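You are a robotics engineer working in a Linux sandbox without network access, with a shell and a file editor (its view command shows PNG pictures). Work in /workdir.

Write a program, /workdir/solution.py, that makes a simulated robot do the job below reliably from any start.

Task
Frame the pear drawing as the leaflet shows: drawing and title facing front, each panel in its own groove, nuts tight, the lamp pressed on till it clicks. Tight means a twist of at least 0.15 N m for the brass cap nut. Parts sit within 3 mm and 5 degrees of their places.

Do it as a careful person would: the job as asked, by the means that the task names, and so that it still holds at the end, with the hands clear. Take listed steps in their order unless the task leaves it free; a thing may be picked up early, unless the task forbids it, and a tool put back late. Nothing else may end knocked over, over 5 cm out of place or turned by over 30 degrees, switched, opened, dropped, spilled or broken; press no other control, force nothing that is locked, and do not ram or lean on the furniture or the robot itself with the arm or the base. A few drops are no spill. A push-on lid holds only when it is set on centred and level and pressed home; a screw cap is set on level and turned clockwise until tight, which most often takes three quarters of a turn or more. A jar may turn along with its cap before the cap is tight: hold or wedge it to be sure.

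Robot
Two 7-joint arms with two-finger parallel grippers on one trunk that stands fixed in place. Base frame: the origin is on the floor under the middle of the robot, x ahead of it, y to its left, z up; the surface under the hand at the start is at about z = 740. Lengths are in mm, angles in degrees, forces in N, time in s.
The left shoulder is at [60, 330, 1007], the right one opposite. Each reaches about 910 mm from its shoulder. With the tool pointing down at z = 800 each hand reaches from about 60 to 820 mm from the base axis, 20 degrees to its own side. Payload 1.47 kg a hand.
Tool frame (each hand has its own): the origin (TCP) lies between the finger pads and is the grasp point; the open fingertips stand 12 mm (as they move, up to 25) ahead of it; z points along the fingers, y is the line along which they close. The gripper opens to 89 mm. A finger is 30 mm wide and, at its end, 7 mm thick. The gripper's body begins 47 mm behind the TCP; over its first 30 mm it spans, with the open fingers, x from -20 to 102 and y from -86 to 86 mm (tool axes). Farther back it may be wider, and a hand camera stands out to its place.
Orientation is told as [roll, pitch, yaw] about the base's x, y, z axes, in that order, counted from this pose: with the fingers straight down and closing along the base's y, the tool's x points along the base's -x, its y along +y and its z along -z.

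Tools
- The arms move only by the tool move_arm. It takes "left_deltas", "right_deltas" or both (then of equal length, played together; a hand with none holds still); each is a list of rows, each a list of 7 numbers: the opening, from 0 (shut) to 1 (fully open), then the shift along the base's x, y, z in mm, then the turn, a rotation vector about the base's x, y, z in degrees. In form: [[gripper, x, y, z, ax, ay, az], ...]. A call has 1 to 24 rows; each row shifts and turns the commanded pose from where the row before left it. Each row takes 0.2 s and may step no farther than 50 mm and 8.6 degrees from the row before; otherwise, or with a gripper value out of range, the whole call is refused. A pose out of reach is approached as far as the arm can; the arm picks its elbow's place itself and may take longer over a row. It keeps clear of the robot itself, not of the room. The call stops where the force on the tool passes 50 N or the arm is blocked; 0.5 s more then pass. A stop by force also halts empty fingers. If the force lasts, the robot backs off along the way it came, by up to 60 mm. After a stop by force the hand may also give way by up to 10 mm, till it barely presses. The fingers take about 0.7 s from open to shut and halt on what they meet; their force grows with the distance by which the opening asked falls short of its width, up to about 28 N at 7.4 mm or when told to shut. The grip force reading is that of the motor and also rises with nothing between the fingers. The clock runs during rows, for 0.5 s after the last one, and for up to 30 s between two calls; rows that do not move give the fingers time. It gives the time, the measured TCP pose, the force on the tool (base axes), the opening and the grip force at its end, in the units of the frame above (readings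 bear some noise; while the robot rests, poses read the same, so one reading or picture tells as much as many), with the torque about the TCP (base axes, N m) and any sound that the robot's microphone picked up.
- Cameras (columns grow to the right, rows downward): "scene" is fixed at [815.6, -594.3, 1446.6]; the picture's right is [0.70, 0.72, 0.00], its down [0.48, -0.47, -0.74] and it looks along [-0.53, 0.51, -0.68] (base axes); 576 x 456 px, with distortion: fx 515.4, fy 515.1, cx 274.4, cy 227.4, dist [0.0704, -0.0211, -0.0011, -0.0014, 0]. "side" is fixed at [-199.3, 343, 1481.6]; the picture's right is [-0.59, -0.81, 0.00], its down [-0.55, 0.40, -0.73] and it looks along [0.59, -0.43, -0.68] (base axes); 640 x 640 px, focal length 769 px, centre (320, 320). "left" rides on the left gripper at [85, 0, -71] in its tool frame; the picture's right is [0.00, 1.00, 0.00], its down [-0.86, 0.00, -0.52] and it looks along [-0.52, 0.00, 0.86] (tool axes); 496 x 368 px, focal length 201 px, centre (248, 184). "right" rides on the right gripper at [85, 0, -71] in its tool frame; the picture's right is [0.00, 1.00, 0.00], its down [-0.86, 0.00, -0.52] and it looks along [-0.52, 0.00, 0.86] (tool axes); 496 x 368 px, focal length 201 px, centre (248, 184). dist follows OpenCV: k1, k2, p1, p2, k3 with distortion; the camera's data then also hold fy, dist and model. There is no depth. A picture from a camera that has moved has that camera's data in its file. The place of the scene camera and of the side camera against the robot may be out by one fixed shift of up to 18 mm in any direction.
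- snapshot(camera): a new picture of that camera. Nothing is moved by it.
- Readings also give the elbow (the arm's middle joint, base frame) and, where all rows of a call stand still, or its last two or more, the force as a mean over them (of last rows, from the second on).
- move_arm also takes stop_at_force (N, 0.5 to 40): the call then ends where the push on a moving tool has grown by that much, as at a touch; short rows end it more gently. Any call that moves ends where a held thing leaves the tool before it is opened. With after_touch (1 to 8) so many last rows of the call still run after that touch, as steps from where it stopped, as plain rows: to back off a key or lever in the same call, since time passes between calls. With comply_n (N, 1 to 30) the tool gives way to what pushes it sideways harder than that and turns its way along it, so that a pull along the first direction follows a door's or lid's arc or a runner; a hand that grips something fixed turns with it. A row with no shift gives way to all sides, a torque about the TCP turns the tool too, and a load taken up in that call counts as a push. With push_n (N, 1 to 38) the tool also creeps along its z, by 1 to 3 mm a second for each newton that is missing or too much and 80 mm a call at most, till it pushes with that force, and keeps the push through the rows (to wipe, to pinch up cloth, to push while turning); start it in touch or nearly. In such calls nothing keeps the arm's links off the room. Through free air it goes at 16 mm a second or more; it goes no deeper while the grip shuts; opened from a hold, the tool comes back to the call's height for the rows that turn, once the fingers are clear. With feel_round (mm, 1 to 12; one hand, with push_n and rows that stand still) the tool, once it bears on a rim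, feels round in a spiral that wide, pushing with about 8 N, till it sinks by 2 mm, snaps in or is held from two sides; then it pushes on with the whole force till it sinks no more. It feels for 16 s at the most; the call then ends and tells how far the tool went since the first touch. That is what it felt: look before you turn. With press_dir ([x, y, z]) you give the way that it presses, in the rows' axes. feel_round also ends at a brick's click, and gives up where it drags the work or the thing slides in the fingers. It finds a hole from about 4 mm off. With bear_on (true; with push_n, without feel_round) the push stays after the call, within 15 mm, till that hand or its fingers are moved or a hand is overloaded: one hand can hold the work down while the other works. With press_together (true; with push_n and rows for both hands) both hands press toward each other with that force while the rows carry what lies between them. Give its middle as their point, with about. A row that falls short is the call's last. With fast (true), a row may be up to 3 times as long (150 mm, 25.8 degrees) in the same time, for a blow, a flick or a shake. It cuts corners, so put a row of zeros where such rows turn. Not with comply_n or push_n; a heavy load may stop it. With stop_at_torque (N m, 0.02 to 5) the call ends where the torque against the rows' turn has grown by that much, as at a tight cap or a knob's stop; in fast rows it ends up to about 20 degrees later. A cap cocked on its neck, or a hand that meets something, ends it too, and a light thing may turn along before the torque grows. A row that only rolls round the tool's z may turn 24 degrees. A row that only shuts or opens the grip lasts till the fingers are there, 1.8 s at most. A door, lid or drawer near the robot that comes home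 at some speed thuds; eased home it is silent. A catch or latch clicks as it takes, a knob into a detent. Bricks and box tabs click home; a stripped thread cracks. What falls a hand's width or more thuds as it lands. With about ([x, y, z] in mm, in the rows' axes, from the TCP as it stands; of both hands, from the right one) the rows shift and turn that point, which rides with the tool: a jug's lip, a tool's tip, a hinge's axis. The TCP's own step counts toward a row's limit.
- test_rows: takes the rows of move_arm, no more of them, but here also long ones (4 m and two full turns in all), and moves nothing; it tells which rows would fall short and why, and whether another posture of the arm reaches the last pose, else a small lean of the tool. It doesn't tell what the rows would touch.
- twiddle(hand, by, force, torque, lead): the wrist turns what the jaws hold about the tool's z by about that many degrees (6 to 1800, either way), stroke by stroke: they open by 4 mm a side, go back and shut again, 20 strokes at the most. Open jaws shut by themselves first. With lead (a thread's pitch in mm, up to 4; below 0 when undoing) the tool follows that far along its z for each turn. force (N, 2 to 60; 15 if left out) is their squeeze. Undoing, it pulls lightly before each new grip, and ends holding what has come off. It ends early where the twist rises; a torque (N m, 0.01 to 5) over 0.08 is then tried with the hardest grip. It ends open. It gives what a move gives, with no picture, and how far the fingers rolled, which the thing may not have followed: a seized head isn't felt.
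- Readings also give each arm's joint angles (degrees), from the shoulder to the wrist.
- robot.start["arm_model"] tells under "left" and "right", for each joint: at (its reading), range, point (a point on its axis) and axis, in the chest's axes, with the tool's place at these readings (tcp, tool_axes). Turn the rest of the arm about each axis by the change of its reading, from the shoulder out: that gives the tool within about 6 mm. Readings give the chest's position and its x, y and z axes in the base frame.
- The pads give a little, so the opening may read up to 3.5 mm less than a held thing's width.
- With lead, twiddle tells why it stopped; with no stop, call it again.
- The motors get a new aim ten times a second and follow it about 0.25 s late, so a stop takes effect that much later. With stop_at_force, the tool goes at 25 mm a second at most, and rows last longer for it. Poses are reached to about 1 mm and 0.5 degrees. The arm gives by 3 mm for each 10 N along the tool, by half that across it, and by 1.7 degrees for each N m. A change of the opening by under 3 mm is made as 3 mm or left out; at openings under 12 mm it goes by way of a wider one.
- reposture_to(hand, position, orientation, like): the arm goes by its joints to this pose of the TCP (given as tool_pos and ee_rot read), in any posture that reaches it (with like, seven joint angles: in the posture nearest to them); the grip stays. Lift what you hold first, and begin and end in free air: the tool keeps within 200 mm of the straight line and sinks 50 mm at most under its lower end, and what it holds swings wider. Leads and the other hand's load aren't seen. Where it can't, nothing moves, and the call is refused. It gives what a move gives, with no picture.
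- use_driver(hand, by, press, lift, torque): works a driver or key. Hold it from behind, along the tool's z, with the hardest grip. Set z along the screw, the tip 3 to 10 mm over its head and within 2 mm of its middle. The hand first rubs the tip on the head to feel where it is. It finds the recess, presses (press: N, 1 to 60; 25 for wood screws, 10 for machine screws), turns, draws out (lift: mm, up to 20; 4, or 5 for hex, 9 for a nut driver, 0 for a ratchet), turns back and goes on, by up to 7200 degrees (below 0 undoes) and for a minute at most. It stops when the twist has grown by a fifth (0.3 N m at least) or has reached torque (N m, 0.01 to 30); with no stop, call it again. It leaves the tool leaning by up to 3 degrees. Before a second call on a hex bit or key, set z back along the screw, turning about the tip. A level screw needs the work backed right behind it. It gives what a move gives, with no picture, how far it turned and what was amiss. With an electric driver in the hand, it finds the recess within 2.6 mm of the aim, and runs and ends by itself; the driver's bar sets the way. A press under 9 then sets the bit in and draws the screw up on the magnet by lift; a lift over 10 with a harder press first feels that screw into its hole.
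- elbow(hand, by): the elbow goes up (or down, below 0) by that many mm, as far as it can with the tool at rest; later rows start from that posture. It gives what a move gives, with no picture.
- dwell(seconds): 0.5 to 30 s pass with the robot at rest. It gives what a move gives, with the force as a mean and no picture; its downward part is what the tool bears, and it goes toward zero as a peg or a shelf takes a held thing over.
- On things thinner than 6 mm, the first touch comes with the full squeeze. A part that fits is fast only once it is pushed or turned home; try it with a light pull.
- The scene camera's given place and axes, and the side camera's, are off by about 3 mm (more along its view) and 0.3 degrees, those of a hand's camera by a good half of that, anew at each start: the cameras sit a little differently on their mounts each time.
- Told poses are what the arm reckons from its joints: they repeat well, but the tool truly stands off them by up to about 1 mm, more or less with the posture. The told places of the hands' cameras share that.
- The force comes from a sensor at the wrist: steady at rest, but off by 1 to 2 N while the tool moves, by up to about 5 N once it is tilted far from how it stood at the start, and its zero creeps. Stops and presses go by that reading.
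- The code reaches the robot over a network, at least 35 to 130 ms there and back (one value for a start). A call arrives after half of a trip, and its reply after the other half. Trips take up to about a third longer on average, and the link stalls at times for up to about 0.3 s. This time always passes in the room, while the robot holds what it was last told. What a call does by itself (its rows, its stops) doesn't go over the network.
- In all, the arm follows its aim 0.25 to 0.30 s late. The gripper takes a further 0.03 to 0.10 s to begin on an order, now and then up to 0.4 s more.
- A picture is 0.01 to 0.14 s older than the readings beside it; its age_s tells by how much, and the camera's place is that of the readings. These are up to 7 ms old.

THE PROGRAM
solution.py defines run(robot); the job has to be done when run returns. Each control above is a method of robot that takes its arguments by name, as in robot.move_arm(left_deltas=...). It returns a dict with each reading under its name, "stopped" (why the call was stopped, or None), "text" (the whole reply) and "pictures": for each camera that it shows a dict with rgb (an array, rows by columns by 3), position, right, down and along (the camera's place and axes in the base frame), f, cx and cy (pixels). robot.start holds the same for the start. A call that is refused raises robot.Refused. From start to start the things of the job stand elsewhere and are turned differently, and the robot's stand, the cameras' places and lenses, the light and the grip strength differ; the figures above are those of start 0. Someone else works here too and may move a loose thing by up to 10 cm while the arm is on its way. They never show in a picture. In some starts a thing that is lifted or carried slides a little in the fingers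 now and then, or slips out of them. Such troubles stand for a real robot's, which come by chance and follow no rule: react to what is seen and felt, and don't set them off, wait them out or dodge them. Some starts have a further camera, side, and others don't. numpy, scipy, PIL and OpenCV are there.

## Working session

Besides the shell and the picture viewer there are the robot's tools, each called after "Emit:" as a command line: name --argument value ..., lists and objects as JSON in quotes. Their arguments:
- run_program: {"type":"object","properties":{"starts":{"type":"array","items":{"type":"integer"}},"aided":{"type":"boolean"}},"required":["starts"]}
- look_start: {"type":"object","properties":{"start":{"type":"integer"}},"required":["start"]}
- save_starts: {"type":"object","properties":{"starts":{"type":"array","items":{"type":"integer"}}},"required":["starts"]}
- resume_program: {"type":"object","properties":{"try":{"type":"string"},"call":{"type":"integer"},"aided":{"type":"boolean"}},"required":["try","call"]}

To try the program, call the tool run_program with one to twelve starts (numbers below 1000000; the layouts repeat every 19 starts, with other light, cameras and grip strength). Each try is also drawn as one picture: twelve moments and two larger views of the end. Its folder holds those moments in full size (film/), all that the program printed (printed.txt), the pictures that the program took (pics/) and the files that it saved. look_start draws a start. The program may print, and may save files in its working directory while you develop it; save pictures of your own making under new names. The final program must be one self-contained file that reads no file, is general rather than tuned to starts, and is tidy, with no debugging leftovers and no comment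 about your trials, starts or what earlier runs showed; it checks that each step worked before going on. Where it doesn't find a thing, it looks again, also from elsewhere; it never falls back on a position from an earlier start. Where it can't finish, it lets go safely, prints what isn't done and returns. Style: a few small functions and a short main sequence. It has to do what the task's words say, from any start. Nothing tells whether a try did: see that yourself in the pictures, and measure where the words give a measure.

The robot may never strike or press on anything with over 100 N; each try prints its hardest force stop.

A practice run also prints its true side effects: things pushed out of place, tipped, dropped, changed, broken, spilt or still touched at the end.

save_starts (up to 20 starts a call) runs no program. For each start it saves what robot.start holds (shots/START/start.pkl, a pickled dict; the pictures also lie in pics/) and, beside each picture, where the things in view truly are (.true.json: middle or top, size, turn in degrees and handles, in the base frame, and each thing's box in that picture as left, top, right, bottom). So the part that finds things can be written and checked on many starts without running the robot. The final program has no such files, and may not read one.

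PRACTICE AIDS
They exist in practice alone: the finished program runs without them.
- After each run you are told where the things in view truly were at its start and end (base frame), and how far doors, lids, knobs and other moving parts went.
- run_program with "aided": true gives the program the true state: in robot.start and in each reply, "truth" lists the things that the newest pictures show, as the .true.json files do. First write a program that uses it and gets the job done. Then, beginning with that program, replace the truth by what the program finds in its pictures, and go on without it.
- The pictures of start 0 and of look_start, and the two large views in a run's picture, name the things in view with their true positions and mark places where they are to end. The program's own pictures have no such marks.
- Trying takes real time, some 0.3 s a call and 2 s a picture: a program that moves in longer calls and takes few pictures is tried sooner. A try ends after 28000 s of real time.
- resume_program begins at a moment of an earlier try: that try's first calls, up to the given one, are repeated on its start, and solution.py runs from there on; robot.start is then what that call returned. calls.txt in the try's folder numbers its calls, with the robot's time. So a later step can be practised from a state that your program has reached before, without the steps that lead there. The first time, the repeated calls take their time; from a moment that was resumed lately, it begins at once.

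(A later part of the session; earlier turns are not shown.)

```bash
cd /workdir; cat src/e_hand.py src/f_scene.py tmp/collect.py dev.py tools.py build.py
```

```text
# ---------------------------------------------------------------- hands

ROOM = 25  # the distance that a travelling hand likes to keep


class Hand:
    """One arm with its gripper and camera, and what it holds."""

    def __init__(self, robot, side, scene):
        self.robot, self.side, self.scene = robot, side, scene
        self.arm, self.other = Arm(robot.start, side), None
        self.mount, self.opening = pose(), FULL_OPENING
        self.load = self.hold = None  # the thing in the fingers, and its pose in the tool's frame
        self.read(robot.start)

    def read(self, reply):
        self.pose, self.width = tool_pose(reply, self.side), reply[self.side + "_grip_width"]
        self.q, self.force = np.array(reply[self.side + "_joint angles"]), np.array(reply[self.side + "_contact_force"])
        if self.load:
            self.load.pose = self.pose @ self.hold

    def call(self, control, **arguments):
        reply = getattr(self.robot, control)(**arguments)
        self.read(reply)
        if self.load and self.width < 1:
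            name, self.load.pose, self.load = self.load.name, None, None
            raise Trouble(f"the {name} slipped out of the fingers")
        return reply

    def move(self, poses, step=30, **options):
        """Goes through the poses on straight lines; only a touch that was asked for may stop it."""
        rows = []
        for A, B in zip([self.pose] + list(poses), poses):
            shift, turn = gap(A, B)
            turn *= len(poses) > 1 or norm(turn) > 0.35
            n = int(max(norm(shift) / step, norm(turn) / 8.5)) + 1
            rows += [[self.opening / FULL_OPENING] + np.r_[shift / n, turn / n].round(3).tolist()] * n
        for k in range(0, len(rows), 24):
            reply = self.call("move_arm", **{self.side + "_deltas": rows[k:k + 24]}, **options)
            if reply["stopped"] and "row's line" in reply["stopped"]:
                break
            if reply["stopped"] or any("out of reach" in key for key in reply):
                raise Trouble(f"the {self.side} hand didn't get through: {reply['stopped'] or 'out of reach'}")
        return reply

    def grip(self, opening):
        self.opening = float(np.clip(opening, 0, FULL_OPENING))
        self.call("move_arm", **{self.side + "_deltas": [[self.opening / FULL_OPENING] + [0] * 6]})

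    def snap(self):
        picture = self.robot.snapshot(camera=self.side)["pictures"][self.side]
        return View(picture, self, np.vstack([grown(self.pose @ gripper_boxes(self.width), 1.5), self.other.body()]))

    def carried(self):
        """The boxes that move with the tool, in its frame."""
        return np.vstack([hand_boxes(self.width)] + ([self.hold @ self.load.shape.boxes] if self.load else []))

    def body(self):
        return np.vstack([self.pose @ hand_boxes(self.width), self.arm.boxes(self.q[None])[0], [self.arm.column]])

    def obstacles(self, but=()):
        return np.vstack([self.scene.boxes([self.load, *but]), [self.arm.column, self.other.arm.column]])

    def clearance(self, q, carried, obstacles):
        """For each posture, how free it is of the obstacles (mm) and of the joints' ends (4 for a degree)."""
        flat = q.reshape(-1, 7)
        sets = np.concatenate([self.arm.tools(flat)[:, None] @ carried, self.arm.boxes(flat)[:, 1:]], 1)
        return np.minimum(separation(sets, obstacles, ROOM), 4 * self.arm.slack(flat)).reshape(q.shape[:-1])

    def postures(self, paths, carried, obstacles):
        """For each path (n x m poses): the best posture to begin it in, and the least clearance on the way."""
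        best, starts = np.full(len(paths), -99.0), np.zeros((len(paths), 7))
        for swing in (0, 40, -40):
            k = np.flatnonzero(best < 3)
            if len(k):
                q, miss = self.arm.track(paths[k], self.arm.postures(paths[k, 0], swing)[0])
                free = np.where(miss < 1, self.clearance(q, carried, obstacles).min(1), -99)
                better = free > best[k]
                best[k[better]], starts[k[better]] = free[better], q[better, 0]
        return starts, best

    def route(self, goal, q_goal, obstacles):
        """Postures to pass on straight joint lines to the goal, or None."""
        ends, carried = np.array([self.pose, goal]), self.carried()
        q_ends = np.array([self.arm.solve(ends[:1], self.q)[0][0], q_goal])
        free_ends = self.clearance(q_ends, carried, obstacles)
        inward = unit((self.arm.shoulder - ends[:, :3, 3]) * (1, 1, 0))
        top = ends[:, 2, 3].max()
        lifts = [(0, 0), (50, 50)] + [top + up - ends[:, 2, 3] for up in (0, 50, 100, 160, 230, 300)]
        vias = [pose(lift[k] * Z + back * inward[k]) @ ends[k] for lift in lifts for back in (0, 110) for k in (0, 1)]
        vias = self.arm.solve(np.array(vias), np.tile(q_ends, (len(vias) // 2, 1)), 8)[0].reshape(-1, 2, 7)
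        at = np.r_[np.linspace(0, 1, 10), np.linspace(1, 2, 24), np.linspace(2, 3, 10)]
        blend, random = np.maximum(0, 1 - np.abs(at[:, None] - range(4))), np.random.default_rng(0)
        for tries_left in range(14, -1, -1):
            routes = np.array([[q_ends[0], *pair, q_ends[1]] for pair in vias])
            q = blend @ routes
            free, tips = self.clearance(q, carried, obstacles), self.arm.tools(q.reshape(-1, 7))[:, :3, 3]
            ramp = (free_ends + 0.25 * norm(tips[:, None] - ends[:, :3, 3])).min(1).reshape(free.shape)
            lack = np.maximum(0, np.minimum(ROOM, ramp) - free)
            k = np.argmin(norm(np.diff(routes, axis=1)).sum(1) + 10 * lack.max(1) + lack.sum(1))
            if lack[k].max() < 6 or not tries_left and free[k].min() > min(6, *free_ends) - 2:
                return routes[k]
            vias = vias[k] + random.normal(size=(24, 2, 7)) * np.linspace(0, 16, 24)[:, None, None]
        return None

    def travel(self, goal, q_goal=None, then=()):
        """Goes to the goal clear of everything, in a posture from which it can go on through then."""
        onward = np.array([[goal, *then]])
        if q_goal is None:
            q_goal = self.postures(onward, self.carried(), self.obstacles())[0][0]
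        reached = self.arm.track(onward, q_goal)[0][0]
        if self.clearance(reached, self.carried(), self.other.body()).min() < ROOM:
            self.other.park()
        obstacles = np.vstack([self.obstacles(), grown(self.other.body(), 10)])
        route = self.route(goal, q_goal, obstacles)
        if route is None:
            if not self.other.park():
                raise Trouble(f"the {self.side} hand finds no way")
            return self.travel(goal, q_goal, then)
        path = self.rows(route)
        q, miss = self.arm.track(np.array([[*path, *then]]), route[0])
        arm_free = self.clearance(q[0], NO_BOXES, obstacles).min()
        if miss[0] < 2 and arm_free > min(15, self.clearance(np.r_[route, reached], NO_BOXES, obstacles).min()) - 3:
            return self.move(path)
        for T, q in zip(self.arm.tools(route[1:]), route[1:]):
            if np.abs(q - self.q).max() > 3:
                turn = Rotation.from_matrix(T[:3, :3] @ np.diag([-1.0, 1, -1])).as_euler("xyz", degrees=True)
                self.call("reposture_to", hand=self.side, position=T[:3, 3].tolist(), orientation=turn.tolist(), like=q.tolist())
        return self.move([goal])

    def rows(self, route):
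        """The tool's poses along a route, a row apart."""
        fine = np.vstack([np.linspace(a, b, 60) for a, b in zip(route, route[1:])])
        tools = self.arm.tools(fine)
        shift, turn = gap(tools[:-1], tools[1:])
        clock = np.r_[0, np.cumsum(np.max([norm(shift) / 28, norm(turn) / 8, np.abs(np.diff(fine, axis=0)).max(1) / 9], 0))]
        ticks = np.linspace(0, clock[-1], int(clock[-1]) + 2)[1:]
        return self.arm.tools(np.transpose([np.interp(ticks, clock, joint) for joint in fine.T]))

    def park(self):
        """Goes out of the other hand's way; tells whether it had to move."""
        outward = np.sign(self.arm.shoulder[1])
        rest = aimed(self.arm.shoulder + (250, 110 * outward, 130), -Z, -outward * X)
        if norm(gap(self.pose, rest)[0]) < 20:
            return False
        self.travel(rest)
        return True


def look(hands, target, eyes):
    """A picture of the target from one of the eyes, the earlier the better; None where no hand gets there."""
    options = []
    for hand in hands:
        cameras = [aimed(eye, target - eye, (np.cos(a), np.sin(a), 0.01)) @ pose(turn=(-8, 0, 0))
                   for eye in eyes for a in np.radians(np.arange(0, 360, 30))]
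        tools, rank = cameras @ inv(CAMERA), np.repeat(range(len(eyes)), 12)
        tools, rank = tools[tools[:, 2, 2] < -0.2], rank[tools[:, 2, 2] < -0.2]
        obstacles = np.vstack([hand.obstacles()] + ([hand.other.body()] if hand.other.load else []))
        q, free = hand.postures(tools[:, None], hand.carried(), obstacles)
        cost = norm(q - hand.q) + 2 * np.abs(q[:, 2]) + 40 * rank + 8 * (ROOM - free)
        options += [(cost[k], hand, tools[k], q[k]) for k in np.flatnonzero(free > 12)]
    if not options:
        return None
    _, hand, goal, q = min(options, key=lambda option: option[0])
    hand.travel(goal, q)
    return hand.snap()


# ---------------------------------------------------------------- finding things

class Scene:
    """What is known of the things on the table."""

    def __init__(self):
        self.board = None
        self.things = []

    def boxes(self, but=()):
        return np.array([box((170, 1200), 2000, (700, 1010))])


def find_board(views):
    """The board's rough pose: where a rectangle of the mat's size is greenest."""
    best = (-1, None)
    u, v = np.meshgrid(np.arange(-450, 451, 5), np.arange(-700, 701, 5), indexing="ij")
    grid = np.stack([u, v, 0 * u], -1)
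    greens = [np.where(view.cover(view.robot_boxes), -1, np.log((view.image[..., 1] + 10) / (view.image[..., 0] + 10)))
              for view in views]
    for yaw in range(-20, 21, 2):
        centre = pose((500, 0, 746), yaw * Z)
        points = apply(centre, grid)
        green = np.max([np.where(view.inside(view.project(points)), view.sample(image, points), -1)
                        for view, image in zip(views, greens)], 0)
        score = cv2.blur(np.clip(green - np.median(green[green > -1]), 0.15, 0.45), (161, 61)) - 0.15
        k = np.unravel_index(score.argmax(), score.shape)
        if score[k] > best[0]:
            best = score[k], centre @ pose(grid[k] - MAT.middle * (1, 1, 0))
    return best[1] if best[0] > 0.12 else None


def survey(hands, board):
    """Pictures of the whole board from all round."""
    spots = [(-200, 330), (-200, -30), (-200, -470), (-30, -250), (130, -470), (130, -130), (130, 130), (0, 420)]
    views = []
    for x, y in spots:
        target = apply(board, (0.4 * x, 0.75 * y - 10, 0))
        eyes = [apply(board, (x - back, y, 410 + up)) for back in (0, 50, 100, 150) for up in (0, 40)]
        views.append(look(hands, target, eyes))
    return [view for view in views if view]
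import pickle,time
def log(*a):
    with open('log.txt','a') as f: print(*a,file=f)
_vi=View.__init__
def _init(s,picture,hand,rb): _vi(s,picture,hand,rb);s.raw=(picture,hand.side,rb)
View.__init__=_init
_call=Hand.call
def _c(s,control,**a):
    r=_call(s,control,**a);log(s.side[0],control,r['clock'],s.pose[:3,3].round(),s.q.round());return r
Hand.call=_c
def run(robot):
    scene=Scene();hands=[Hand(robot,k,scene) for k in('left','right')]
    hands[0].other,hands[1].other=hands[1],hands[0]
    for h in hands: h.move([pose(max(0,1080-h.pose[2,3])*Z)@h.pose])
    views=[look([h],np.array([500,y*.5,746]),[np.array([420,y,1270])]) for h,y in zip(hands,(260,-260))]
    board=find_board(views);log(board[:3].round(2).tolist())
    views+=survey(hands,board)
    pickle.dump([v.raw for v in views],open('survey.pk','wb'))
import sys,glob,pickle,time
sys.path.insert(0,'/workdir')
for _f in sorted(glob.glob('/workdir/src/*.py')): exec(compile(open(_f).read(),_f,'exec'))
from tools import load,montage,truth,lastrun
np.set_printoptions(precision=2,suppress=True,linewidth=200)
def tool(p,yaw=0,pitch=0,roll=0): return pose(p,Rotation.from_euler('xyz',[roll,pitch,yaw],degrees=True).as_matrix()@np.diag([-1.,1,-1]))
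class FakeHand:
    def __init__(s,side='right'): s.mount=pose();s.side=side
def mkview(c,h):
    h.pose=c['tcp'];h.width=c['w'];return View(c,h)
COLS=[(255,255,0),(255,0,255),(0,255,255),(0,0,255),(255,100,0),(255,255,255),(0,255,0),(0,128,255)]
def overlay(v,items,s=2,blockers=NO_BOXES,crop=None):
    im=cv2.resize(np.clip(v.image[...,::-1],0,255).astype(np.uint8),None,fx=s,fy=s,interpolation=cv2.INTER_CUBIC)
    for k,t in enumerate(items):
        sh,T=(t.shape,t.pose) if isinstance(t,Thing) else t
        if T is None: continue
        for x,y in (v.edges(sh,T,blockers)[1]+.5)*s-.5: cv2.circle(im,(int(x+.5),int(y+.5)),0 if s<3 else 1,COLS[k%8],-1)
    return im if crop is None else im[int(crop[1]*s):int(crop[3]*s),int(crop[0]*s):int(crop[2]*s)]
def pr(T): return None if T is None else np.r_[T[:3,3],gap(pose(),T)[1]].round(1).tolist()
def plinth_at(s): return np.array([t['centre'][:2] for t in truth(s%19) if 'plinth' in t['name']][0]+[746])
import json,pickle,glob,numpy as np,cv2,os
def truth(s):
    out=[]
    for f in sorted(glob.glob(f'/workdir/shots/{s}/pics/*.true.json')):
        for t in json.load(open(f))['things']:
            if not any(o['name']==t['name'] and o['centre']==t['centre'] for o in out): out.append(t)
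    return out
def montage(files,out,cols,scale=1):
    ims=[cv2.imread(f) if isinstance(f,str) else f for f in files]
    ims=[cv2.resize(i,None,fx=scale,fy=scale,interpolation=cv2.INTER_CUBIC if scale>1 else cv2.INTER_AREA) for i in ims]
    h=max(i.shape[0] for i in ims);w=max(i.shape[1] for i in ims)
    rows=(len(ims)+cols-1)//cols
    M=np.zeros((rows*h,cols*w,3),np.uint8)
    for k,i in enumerate(ims):
        M[k//cols*h:k//cols*h+i.shape[0],k%cols*w:k%cols*w+i.shape[1]]=i
    cv2.imwrite(out,M)
def load(f): return pickle.load(open(f,'rb'))
def proj(c,P):
    d=np.asarray(P,float)-c['position']; z=d@c['along']
    return np.stack([c['cx']+c['f']*(d@c['right'])/z,c['cy']+c['f']*(d@c['down'])/z],-1)
def ortho(c,o,u,v,ur,vr,s=5,grid=10,gamma=1):
    """picture resampled on the plane o+a*u+b*v; s px per mm"""
    a=np.arange(ur[0],ur[1],1/s);b=np.arange(vr[0],vr[1],1/s)
    P=np.array(o)+a[None,:,None]*np.array(u)+b[:,None,None]*np.array(v)
    q=(proj(c,P)-0.5).astype(np.float32)
    im=cv2.remap(c['rgb'][...,::-1].copy(),q[...,0],q[...,1],cv2.INTER_CUBIC)
    im=(255*(im/255.)**gamma).astype(np.uint8)
    for t in np.arange(np.ceil(ur[0]/grid)*grid,ur[1],grid):
        x=int((t-ur[0])*s); cv2.line(im,(x,0),(x,8),(255,255,0)); cv2.putText(im,str(int(t)),(x-8,20),0,.35,(255,255,0))
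        for w in np.arange(np.ceil(vr[0]/grid)*grid,vr[1],grid): im[int((w-vr[0])*s),x]=(255,255,0)
    for t in np.arange(np.ceil(vr[0]/grid)*grid,vr[1],grid):
        y=int((t-vr[0])*s); cv2.line(im,(0,y),(8,y),(255,255,0)); cv2.putText(im,str(int(t)),(10,y+4),0,.35,(255,255,0))
    return im
def lastrun(): return sorted(glob.glob('/workdir/runs/*'))[-1]+'/'
def show(names,cols=4,scale=1,d=None):
    d=d or lastrun()
    montage([cv2.resize(im,(480,480*im.shape[0]//im.shape[1])) for im in [load(d+x+'.pkl')['rgb'][...,::-1].copy() for x in names.split()]],'/workdir/tmp/m1.png',cols,scale)
import glob,sys
src=''.join(open(f).read() for f in sorted(glob.glob('/workdir/src/*.py')))
if len(sys.argv)>1: src+='\n'+open(sys.argv[1]).read()
open('/workdir/solution.py','w').write(src)
```

Emit:
run_program --starts '[1,2,3,4,5,6,7,8,9]'

```text
start 1: the program ran to its end; ended at 33 s after 22 calls; force stops 0; side effects: none; picture: runs/021_start1/film.png
truly, at the start (base frame, mm): short bottom rail middle [622.0, 78.0, 753.0], turned 88.0 degrees; grooved post middle [637.0, -34.0, 764.0], turned -34.0 degrees; grooved post middle [375.0, -366.0, 757.0], turned 121.0 degrees; clear pane middle [523.0, 290.0, 824.0], turned -90.0 degrees; window mount middle [437.0, 290.0, 824.0], turned -90.0 degrees; pear drawing middle [478.0, 290.0, 824.0], turned -90.0 degrees; backing board middle [568.0, 290.0, 824.0], turned -90.0 degrees; long top rail middle [370.0, -140.0, 767.0], turned -90.0 degrees; lamp arm middle [555.0, -350.0, 778.0], turned -90.0 degrees; title plate middle [360.0, 295.0, 763.0], turned -90.0 degrees; brass cap nut middle [454.0, -184.0, 756.0], turned -109.0 degrees; brass cap nut middle [470.0, -255.0, 756.0], turned -90.0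 degrees; picture lamp middle [420.0, -330.0, 754.0], turned -90.0 degrees; frame plinth middle [500.0, 5.0, 762.0], turned -90.0 degrees; green parts board middle [465.0, 5.0, 758.0], turned -90.0 degrees; framing leaflet middle [795.0, 51.0, 873.0], turned -97.0 degrees
truly, at the end (base frame, mm): short bottom rail middle [622.0, 78.0, 753.0], turned 88.0 degrees; grooved post middle [637.0, -34.0, 764.0], turned -34.0 degrees; grooved post middle [375.0, -366.0, 757.0], turned 121.0 degrees; clear pane middle [523.0, 290.0, 824.0], turned -90.0 degrees; window mount middle [437.0, 290.0, 824.0], turned -90.0 degrees; pear drawing middle [478.0, 290.0, 824.0], turned -90.0 degrees; backing board middle [568.0, 290.0, 824.0], turned -90.0 degrees; long top rail middle [370.0, -140.0, 767.0], turned -90.0 degrees; lamp arm middle [555.0, -350.0, 778.0], turned -90.0 degrees; title plate middle [360.0, 295.0, 763.0], turned -90.0 degrees; brass cap nut middle [454.0, -184.0, 756.0], turned -109.0 degrees; brass cap nut middle [470.0, -255.0, 756.0], turned -90.0 degrees; picture lamp middle [420.0, -330.0, 754.0], turned -90.0 degrees; framing leaflet middle [795.0, 51.0, 873.0], turned -97.0 degrees; frame plinth middle [500.0, 5.0, 762.0], turned -90.0 degrees; green parts board middle [465.0, 5.0, 758.0], turned -90.0 degrees

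start 2: the program ran to its end; ended at 33 s after 22 calls; force stops 0; side effects: none; picture: runs/021_start2/film.png
truly, at the start (base frame, mm): short bottom rail middle [305.0, 217.0, 753.0], turned 83.0 degrees; grooved post middle [595.0, -227.0, 779.0], turned 179.0 degrees; grooved post middle [611.0, -249.0, 757.0], turned -4.0 degrees; clear pane middle [523.0, 240.0, 824.0], turned -90.0 degrees; window mount middle [437.0, 240.0, 824.0], turned -90.0 degrees; pear drawing middle [478.0, 240.0, 824.0], turned -90.0 degrees; backing board middle [568.0, 240.0, 824.0], turned -90.0 degrees; long top rail middle [370.0, -190.0, 767.0], turned -90.0 degrees; lamp arm middle [555.0, -400.0, 778.0], turned -90.0 degrees; title plate middle [360.0, 245.0, 763.0], turned -90.0 degrees; brass cap nut middle [470.0, -245.0, 756.0], turned -90.0 degrees; brass cap nut middle [470.0, -305.0, 756.0], turned -90.0 degrees; picture lamp middle [448.0, -366.0, 754.0], turned -158.0 degrees; frame plinth middle [500.0, -45.0, 762.0], turned -90.0 degrees; green parts board middle [465.0, -45.0, 758.0], turned -90.0 degrees; framing leaflet middle [779.0, -62.0, 873.0], turned -94.0 degrees
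truly, at the end (base frame, mm): short bottom rail middle [305.0, 217.0, 753.0], turned 83.0 degrees; grooved post middle [595.0, -227.0, 779.0], turned 179.0 degrees; grooved post middle [611.0, -249.0, 757.0], turned -4.0 degrees; clear pane middle [523.0, 240.0, 824.0], turned -90.0 degrees; window mount middle [437.0, 240.0, 824.0], turned -90.0 degrees; pear drawing middle [478.0, 240.0, 824.0], turned -90.0 degrees; backing board middle [568.0, 240.0, 824.0], turned -90.0 degrees; long top rail middle [370.0, -190.0, 767.0], turned -90.0 degrees; lamp arm middle [555.0, -400.0, 778.0], turned -90.0 degrees; title plate middle [360.0, 245.0, 763.0], turned -90.0 degrees; brass cap nut middle [470.0, -245.0, 756.0], turned -90.0 degrees; brass cap nut middle [470.0, -305.0, 756.0], turned -90.0 degrees; picture lamp middle [448.0, -366.0, 754.0], turned -158.0 degrees; framing leaflet middle [779.0, -62.0, 873.0], turned -94.0 degrees; frame plinth middle [500.0, -45.0, 762.0], turned -90.0 degrees; green parts board middle [465.0, -45.0, 758.0], turned -90.0 degrees

start 3: the program ran to its end; ended at 41 s after 23 calls; force stops 0; side effects: none; picture: runs/021_start3/film.png
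truly, at the start (base frame, mm): short bottom rail middle [304.0, 138.0, 754.0], turned 80.0 degrees; grooved post middle [576.0, 40.0, 756.0], turned -180.0 degrees; grooved post middle [415.0, -94.0, 778.0], turned -91.0 degrees; clear pane middle [473.0, 390.0, 824.0], turned -90.0 degrees; window mount middle [387.0, 390.0, 824.0], turned -90.0 degrees; pear drawing middle [428.0, 390.0, 824.0], turned -90.0 degrees; backing board middle [518.0, 390.0, 824.0], turned -90.0 degrees; long top rail middle [307.0, -120.0, 767.0], turned -90.0 degrees; lamp arm middle [505.0, -250.0, 778.0], turned -90.0 degrees; title plate middle [310.0, 395.0, 763.0], turned -90.0 degrees; brass cap nut middle [425.0, -114.0, 756.0], turned 66.0 degrees; picture lamp middle [370.0, -230.0, 754.0], turned -90.0 degrees; frame plinth middle [450.0, 105.0, 762.0], turned -90.0 degrees; green parts board middle [415.0, 105.0, 758.0], turned -90.0 degrees; framing leaflet middle [738.0, 69.0, 873.0], turned -105.0 degrees
truly, at the end (base frame, mm): short bottom rail middle [304.0, 138.0, 754.0], turned 80.0 degrees; grooved post middle [576.0, 40.0, 756.0], turned -180.0 degrees; grooved post middle [415.0, -94.0, 778.0], turned -91.0 degrees; clear pane middle [473.0, 390.0, 824.0], turned -90.0 degrees; window mount middle [387.0, 390.0, 824.0], turned -90.0 degrees; pear drawing middle [428.0, 390.0, 824.0], turned -90.0 degrees; backing board middle [518.0, 390.0, 824.0], turned -90.0 degrees; long top rail middle [307.0, -120.0, 767.0], turned -90.0 degrees; lamp arm middle [505.0, -250.0, 778.0], turned -90.0 degrees; title plate middle [310.0, 395.0, 763.0], turned -90.0 degrees; brass cap nut middle [425.0, -114.0, 756.0], turned 66.0 degrees; picture lamp middle [370.0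, -230.0, 754.0], turned -90.0 degrees; frame plinth middle [450.0, 105.0, 762.0], turned -90.0 degrees; framing leaflet middle [738.0, 69.0, 873.0], turned -105.0 degrees; green parts board middle [415.0, 105.0, 758.0], turned -90.0 degrees

start 4: the program ran to its end; ended at 52 s after 26 calls; force stops 0; side effects: none; picture: runs/021_start4/film.png
truly, at the start (base frame, mm): short bottom rail middle [305.0, 153.0, 752.0], turned 88.0 degrees; grooved post middle [598.0, -439.0, 757.0], turned 102.0 degrees; grooved post middle [491.0, -394.0, 849.0], turned -40.0 degrees; clear pane middle [523.0, 240.0, 824.0], turned -90.0 degrees; window mount middle [437.0, 240.0, 824.0], turned -90.0 degrees; pear drawing middle [478.0, 240.0, 824.0], turned -90.0 degrees; backing board middle [568.0, 240.0, 824.0], turned -90.0 degrees; long top rail middle [370.0, -190.0, 767.0], turned -90.0 degrees; lamp arm middle [555.0, -400.0, 778.0], turned -90.0 degrees; title plate middle [360.0, 245.0, 763.0], turned -90.0 degrees; brass cap nut middle [470.0, -245.0, 756.0], turned -90.0 degrees; brass cap nut middle [470.0, -305.0, 756.0], turned -90.0 degrees; picture lamp middle [420.0, -380.0, 754.0], turned -90.0 degrees; frame plinth middle [500.0, -45.0, 762.0], turned -90.0 degrees; green parts board middle [465.0, -45.0, 758.0], turned -90.0 degrees; framing leaflet middle [769.0, 22.0, 873.0], turned -87.0 degrees
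truly, at the end (base frame, mm): short bottom rail middle [305.0, 153.0, 752.0], turned 88.0 degrees; grooved post middle [598.0, -439.0, 757.0], turned 102.0 degrees; grooved post middle [491.0, -394.0, 849.0], turned -40.0 degrees; clear pane middle [523.0, 240.0, 824.0], turned -90.0 degrees; window mount middle [437.0, 240.0, 824.0], turned -90.0 degrees; pear drawing middle [478.0, 240.0, 824.0], turned -90.0 degrees; backing board middle [568.0, 240.0, 824.0], turned -90.0 degrees; long top rail middle [370.0, -190.0, 767.0], turned -90.0 degrees; lamp arm middle [555.0, -400.0, 778.0], turned -90.0 degrees; title plate middle [360.0, 245.0, 763.0], turned -90.0 degrees; brass cap nut middle [470.0, -245.0, 756.0], turned -90.0 degrees; brass cap nut middle [470.0, -305.0, 756.0], turned -90.0 degrees; picture lamp middle [420.0, -380.0, 754.0], turned -90.0 degrees; framing leaflet middle [769.0, 22.0, 873.0], turned -87.0 degrees; frame plinth middle [500.0, -45.0, 762.0], turned -90.0 degrees; green parts board middle [465.0, -45.0, 758.0], turned -90.0 degrees

start 5: the program ran to its end; ended at 41 s after 25 calls; force stops 0; side effects: none; picture: runs/021_start5/film.png
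truly, at the start (base frame, mm): short bottom rail middle [367.0, 34.0, 754.0], turned -103.0 degrees; grooved post middle [689.0, -286.0, 818.0], turned 172.0 degrees; grooved post middle [679.0, -381.0, 828.0], turned 63.0 degrees; clear pane middle [523.0, 190.0, 824.0], turned -90.0 degrees; window mount middle [437.0, 190.0, 824.0], turned -90.0 degrees; pear drawing middle [478.0, 190.0, 824.0], turned -90.0 degrees; backing board middle [568.0, 190.0, 824.0], turned -90.0 degrees; long top rail middle [370.0, -240.0, 767.0], turned -90.0 degrees; lamp arm middle [555.0, -450.0, 778.0], turned -90.0 degrees; title plate middle [360.0, 195.0, 763.0], turned -90.0 degrees; brass cap nut middle [470.0, -295.0, 756.0], turned -90.0 degrees; brass cap nut middle [470.0, -355.0, 756.0], turned -90.0 degrees; picture lamp middle [417.0, -448.0, 754.0], turned 8.0 degrees; frame plinth middle [500.0, -95.0, 762.0], turned -90.0 degrees; green parts board middle [465.0, -95.0, 758.0], turned -90.0 degrees; framing leaflet middle [789.0, -185.0, 873.0], turned -96.0 degrees
truly, at the end (base frame, mm): short bottom rail middle [367.0, 34.0, 754.0], turned -103.0 degrees; grooved post middle [689.0, -286.0, 818.0], turned 172.0 degrees; grooved post middle [679.0, -381.0, 828.0], turned 63.0 degrees; clear pane middle [523.0, 190.0, 824.0], turned -90.0 degrees; window mount middle [437.0, 190.0, 824.0], turned -90.0 degrees; pear drawing middle [478.0, 190.0, 824.0], turned -90.0 degrees; backing board middle [568.0, 190.0, 824.0], turned -90.0 degrees; long top rail middle [370.0, -240.0, 767.0], turned -90.0 degrees; lamp arm middle [555.0, -450.0, 778.0], turned -90.0 degrees; title plate middle [360.0, 195.0, 763.0], turned -90.0 degrees; brass cap nut middle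 [470.0, -295.0, 756.0], turned -90.0 degrees; brass cap nut middle [470.0, -355.0, 756.0], turned -90.0 degrees; picture lamp middle [417.0, -448.0, 754.0], turned 8.0 degrees; frame plinth middle [500.0, -95.0, 762.0], turned -90.0 degrees; green parts board middle [465.0, -95.0, 758.0], turned -90.0 degrees; framing leaflet middle [789.0, -185.0, 873.0], turned -96.0 degrees

start 6: the program ran to its end; ended at 59 s after 28 calls; force stops 0; side effects: none; picture: runs/021_start6/film.png
truly, at the start (base frame, mm): short bottom rail middle [370.0, 115.0, 754.0], turned -90.0 degrees; grooved post middle [609.0, -210.0, 849.0], turned -11.0 degrees; grooved post middle [325.0, -337.0, 757.0], turned -83.0 degrees; clear pane middle [523.0, 290.0, 824.0], turned -90.0 degrees; window mount middle [437.0, 290.0, 824.0], turned -90.0 degrees; pear drawing middle [478.0, 290.0, 824.0], turned -90.0 degrees; backing board middle [568.0, 290.0, 824.0], turned -90.0 degrees; long top rail middle [348.0, -168.0, 767.0], turned 102.0 degrees; lamp arm middle [555.0, -350.0, 778.0], turned -90.0 degrees; title plate middle [360.0, 295.0, 763.0], turned -90.0 degrees; brass cap nut middle [460.0, -207.0, 756.0], turned -80.0 degrees; brass cap nut middle [470.0, -255.0, 756.0], turned -90.0 degrees; picture lamp middle [420.0, -330.0, 754.0], turned -90.0 degrees; frame plinth middle [500.0, 5.0, 762.0], turned -90.0 degrees; green parts board middle [465.0, 5.0, 758.0], turned -90.0 degrees; framing leaflet middle [803.0, 4.0, 873.0], turned -105.0 degrees
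truly, at the end (base frame, mm): short bottom rail middle [370.0, 115.0, 754.0], turned -90.0 degrees; grooved post middle [609.0, -210.0, 849.0], turned -11.0 degrees; grooved post middle [325.0, -337.0, 757.0], turned -83.0 degrees; clear pane middle [523.0, 290.0, 824.0], turned -90.0 degrees; window mount middle [437.0, 290.0, 824.0], turned -90.0 degrees; pear drawing middle [478.0, 290.0, 824.0], turned -90.0 degrees; backing board middle [568.0, 290.0, 824.0], turned -90.0 degrees; long top rail middle [348.0, -168.0, 767.0], turned 102.0 degrees; lamp arm middle [555.0, -350.0, 778.0], turned -90.0 degrees; title plate middle [360.0, 295.0, 763.0], turned -90.0 degrees; brass cap nut middle [460.0, -207.0, 756.0], turned -80.0 degrees; brass cap nut middle [470.0, -255.0, 756.0], turned -90.0 degrees; picture lamp middle [420.0, -330.0, 754.0], turned -90.0 degrees; framing leaflet middle [803.0, 4.0, 873.0], turned -105.0 degrees; frame plinth middle [500.0, 5.0, 762.0], turned -90.0 degrees; green parts board middle [465.0, 5.0, 758.0], turned -90.0 degrees

start 7: the program ran to its end; ended at 49 s after 25 calls; force stops 0; side effects: none; picture: runs/021_start7/film.png
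truly, at the start (base frame, mm): short bottom rail middle [559.0, -4.0, 754.0], turned -81.0 degrees; grooved post middle [266.0, -233.0, 757.0], turned -1.0 degrees; grooved post middle [378.0, -273.0, 775.0], turned -34.0 degrees; clear pane middle [473.0, 240.0, 824.0], turned -90.0 degrees; window mount middle [387.0, 240.0, 824.0], turned -90.0 degrees; pear drawing middle [428.0, 240.0, 824.0], turned -90.0 degrees; backing board middle [518.0, 240.0, 824.0], turned -90.0 degrees; long top rail middle [320.0, -190.0, 767.0], turned -90.0 degrees; lamp arm middle [505.0, -400.0, 778.0], turned -90.0 degrees; title plate middle [310.0, 245.0, 763.0], turned -90.0 degrees; brass cap nut middle [420.0, -245.0, 756.0], turned -90.0 degrees; brass cap nut middle [420.0, -305.0, 756.0], turned -90.0 degrees; picture lamp middle [370.0, -380.0, 754.0], turned -90.0 degrees; frame plinth middle [450.0, -45.0, 762.0], turned -90.0 degrees; green parts board middle [415.0, -45.0, 758.0], turned -90.0 degrees; framing leaflet middle [745.0, 40.0, 873.0], turned -100.0 degrees
truly, at the end (base frame, mm): short bottom rail middle [559.0, -4.0, 754.0], turned -81.0 degrees; grooved post middle [266.0, -233.0, 757.0], turned -1.0 degrees; grooved post middle [378.0, -273.0, 775.0], turned -34.0 degrees; clear pane middle [473.0, 240.0, 824.0], turned -90.0 degrees; window mount middle [387.0, 240.0, 824.0], turned -90.0 degrees; pear drawing middle [428.0, 240.0, 824.0], turned -90.0 degrees; backing board middle [518.0, 240.0, 824.0], turned -90.0 degrees; long top rail middle [320.0, -190.0, 767.0], turned -90.0 degrees; lamp arm middle [505.0, -400.0, 778.0], turned -90.0 degrees; title plate middle [310.0, 245.0, 763.0], turned -90.0 degrees; brass cap nut middle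 [420.0, -245.0, 756.0], turned -90.0 degrees; brass cap nut middle [420.0, -305.0, 756.0], turned -90.0 degrees; picture lamp middle [370.0, -380.0, 754.0], turned -90.0 degrees; framing leaflet middle [745.0, 40.0, 873.0], turned -100.0 degrees; frame plinth middle [450.0, -45.0, 762.0], turned -90.0 degrees; green parts board middle [415.0, -45.0, 758.0], turned -90.0 degrees

start 8: the program ran to its end; ended at 33 s after 23 calls; force stops 0; side effects: none; picture: runs/021_start8/film.png
truly, at the start (base frame, mm): short bottom rail middle [320.0, 115.0, 754.0], turned -90.0 degrees; grooved post middle [517.0, -389.0, 757.0], turned 115.0 degrees; grooved post middle [467.0, -289.0, 849.0], turned 116.0 degrees; clear pane middle [477.0, 290.0, 824.0], turned -90.0 degrees; window mount middle [387.0, 290.0, 824.0], turned -90.0 degrees; pear drawing middle [432.0, 290.0, 824.0], turned -90.0 degrees; backing board middle [522.0, 290.0, 824.0], turned -90.0 degrees; long top rail middle [292.0, -173.0, 767.0], turned 103.0 degrees; lamp arm middle [505.0, -350.0, 778.0], turned -90.0 degrees; title plate middle [310.0, 295.0, 763.0], turned -90.0 degrees; brass cap nut middle [420.0, -195.0, 756.0], turned -90.0 degrees; brass cap nut middle [420.0, -255.0, 756.0], turned -90.0 degrees; picture lamp middle [373.0, -347.0, 754.0], turned 21.0 degrees; frame plinth middle [450.0, 5.0, 762.0], turned -90.0 degrees; green parts board middle [415.0, 5.0, 758.0], turned -90.0 degrees; framing leaflet middle [707.0, 63.0, 873.0], turned -98.0 degrees
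truly, at the end (base frame, mm): short bottom rail middle [320.0, 115.0, 754.0], turned -90.0 degrees; grooved post middle [517.0, -389.0, 757.0], turned 115.0 degrees; grooved post middle [467.0, -289.0, 849.0], turned 116.0 degrees; clear pane middle [477.0, 290.0, 824.0], turned -90.0 degrees; window mount middle [387.0, 290.0, 824.0], turned -90.0 degrees; pear drawing middle [432.0, 290.0, 824.0], turned -90.0 degrees; backing board middle [522.0, 290.0, 824.0], turned -90.0 degrees; long top rail middle [292.0, -173.0, 767.0], turned 103.0 degrees; lamp arm middle [505.0, -350.0, 778.0], turned -90.0 degrees; title plate middle [310.0, 295.0, 763.0], turned -90.0 degrees; brass cap nut middle [420.0, -195.0, 756.0], turned -90.0 degrees; brass cap nut middle [420.0, -255.0, 756.0], turned -90.0 degrees; picture lamp middle [373.0, -347.0, 754.0], turned 21.0 degrees; framing leaflet middle [707.0, 63.0, 873.0], turned -98.0 degrees; frame plinth middle [450.0, 5.0, 762.0], turned -90.0 degrees; green parts board middle [415.0, 5.0, 758.0], turned -90.0 degrees

start 9: the program ran to its end; ended at 34 s after 22 calls; force stops 0; side effects: none; picture: runs/021_start9/film.png
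truly, at the start (base frame, mm): short bottom rail middle [246.0, 42.0, 754.0], turned -109.0 degrees; grooved post middle [592.0, -297.0, 815.0], turned 54.0 degrees; grooved post middle [591.0, -223.0, 816.0], turned -175.0 degrees; clear pane middle [423.0, 240.0, 824.0], turned -90.0 degrees; window mount middle [337.0, 240.0, 824.0], turned -90.0 degrees; pear drawing middle [378.0, 240.0, 824.0], turned -90.0 degrees; backing board middle [468.0, 240.0, 824.0], turned -90.0 degrees; long top rail middle [266.0, -342.0, 767.0], turned -88.0 degrees; lamp arm middle [455.0, -400.0, 778.0], turned -90.0 degrees; title plate middle [260.0, 245.0, 763.0], turned -90.0 degrees; brass cap nut middle [370.0, -245.0, 756.0], turned -90.0 degrees; brass cap nut middle [370.0, -305.0, 756.0], turned -90.0 degrees; picture lamp middle [320.0, -380.0, 754.0], turned -90.0 degrees; frame plinth middle [400.0, -45.0, 762.0], turned -90.0 degrees; framing leaflet middle [675.0, -87.0, 873.0], turned -86.0 degrees; green parts board middle [365.0, -45.0, 758.0], turned -90.0 degrees
truly, at the end (base frame, mm): short bottom rail middle [246.0, 42.0, 754.0], turned -109.0 degrees; grooved post middle [592.0, -297.0, 815.0], turned 54.0 degrees; grooved post middle [591.0, -223.0, 816.0], turned -175.0 degrees; clear pane middle [423.0, 240.0, 824.0], turned -90.0 degrees; window mount middle [337.0, 240.0, 824.0], turned -90.0 degrees; pear drawing middle [378.0, 240.0, 824.0], turned -90.0 degrees; backing board middle [468.0, 240.0, 824.0], turned -90.0 degrees; long top rail middle [266.0, -342.0, 767.0], turned -88.0 degrees; lamp arm middle [455.0, -400.0, 778.0], turned -90.0 degrees; title plate middle [260.0, 245.0, 763.0], turned -90.0 degrees; brass cap nut middle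 [370.0, -245.0, 756.0], turned -90.0 degrees; brass cap nut middle [370.0, -305.0, 756.0], turned -90.0 degrees; picture lamp middle [320.0, -380.0, 754.0], turned -90.0 degrees; frame plinth middle [400.0, -45.0, 762.0], turned -90.0 degrees; framing leaflet middle [675.0, -87.0, 873.0], turned -86.0 degrees; green parts board middle [365.0, -45.0, 758.0], turned -90.0 degrees
```

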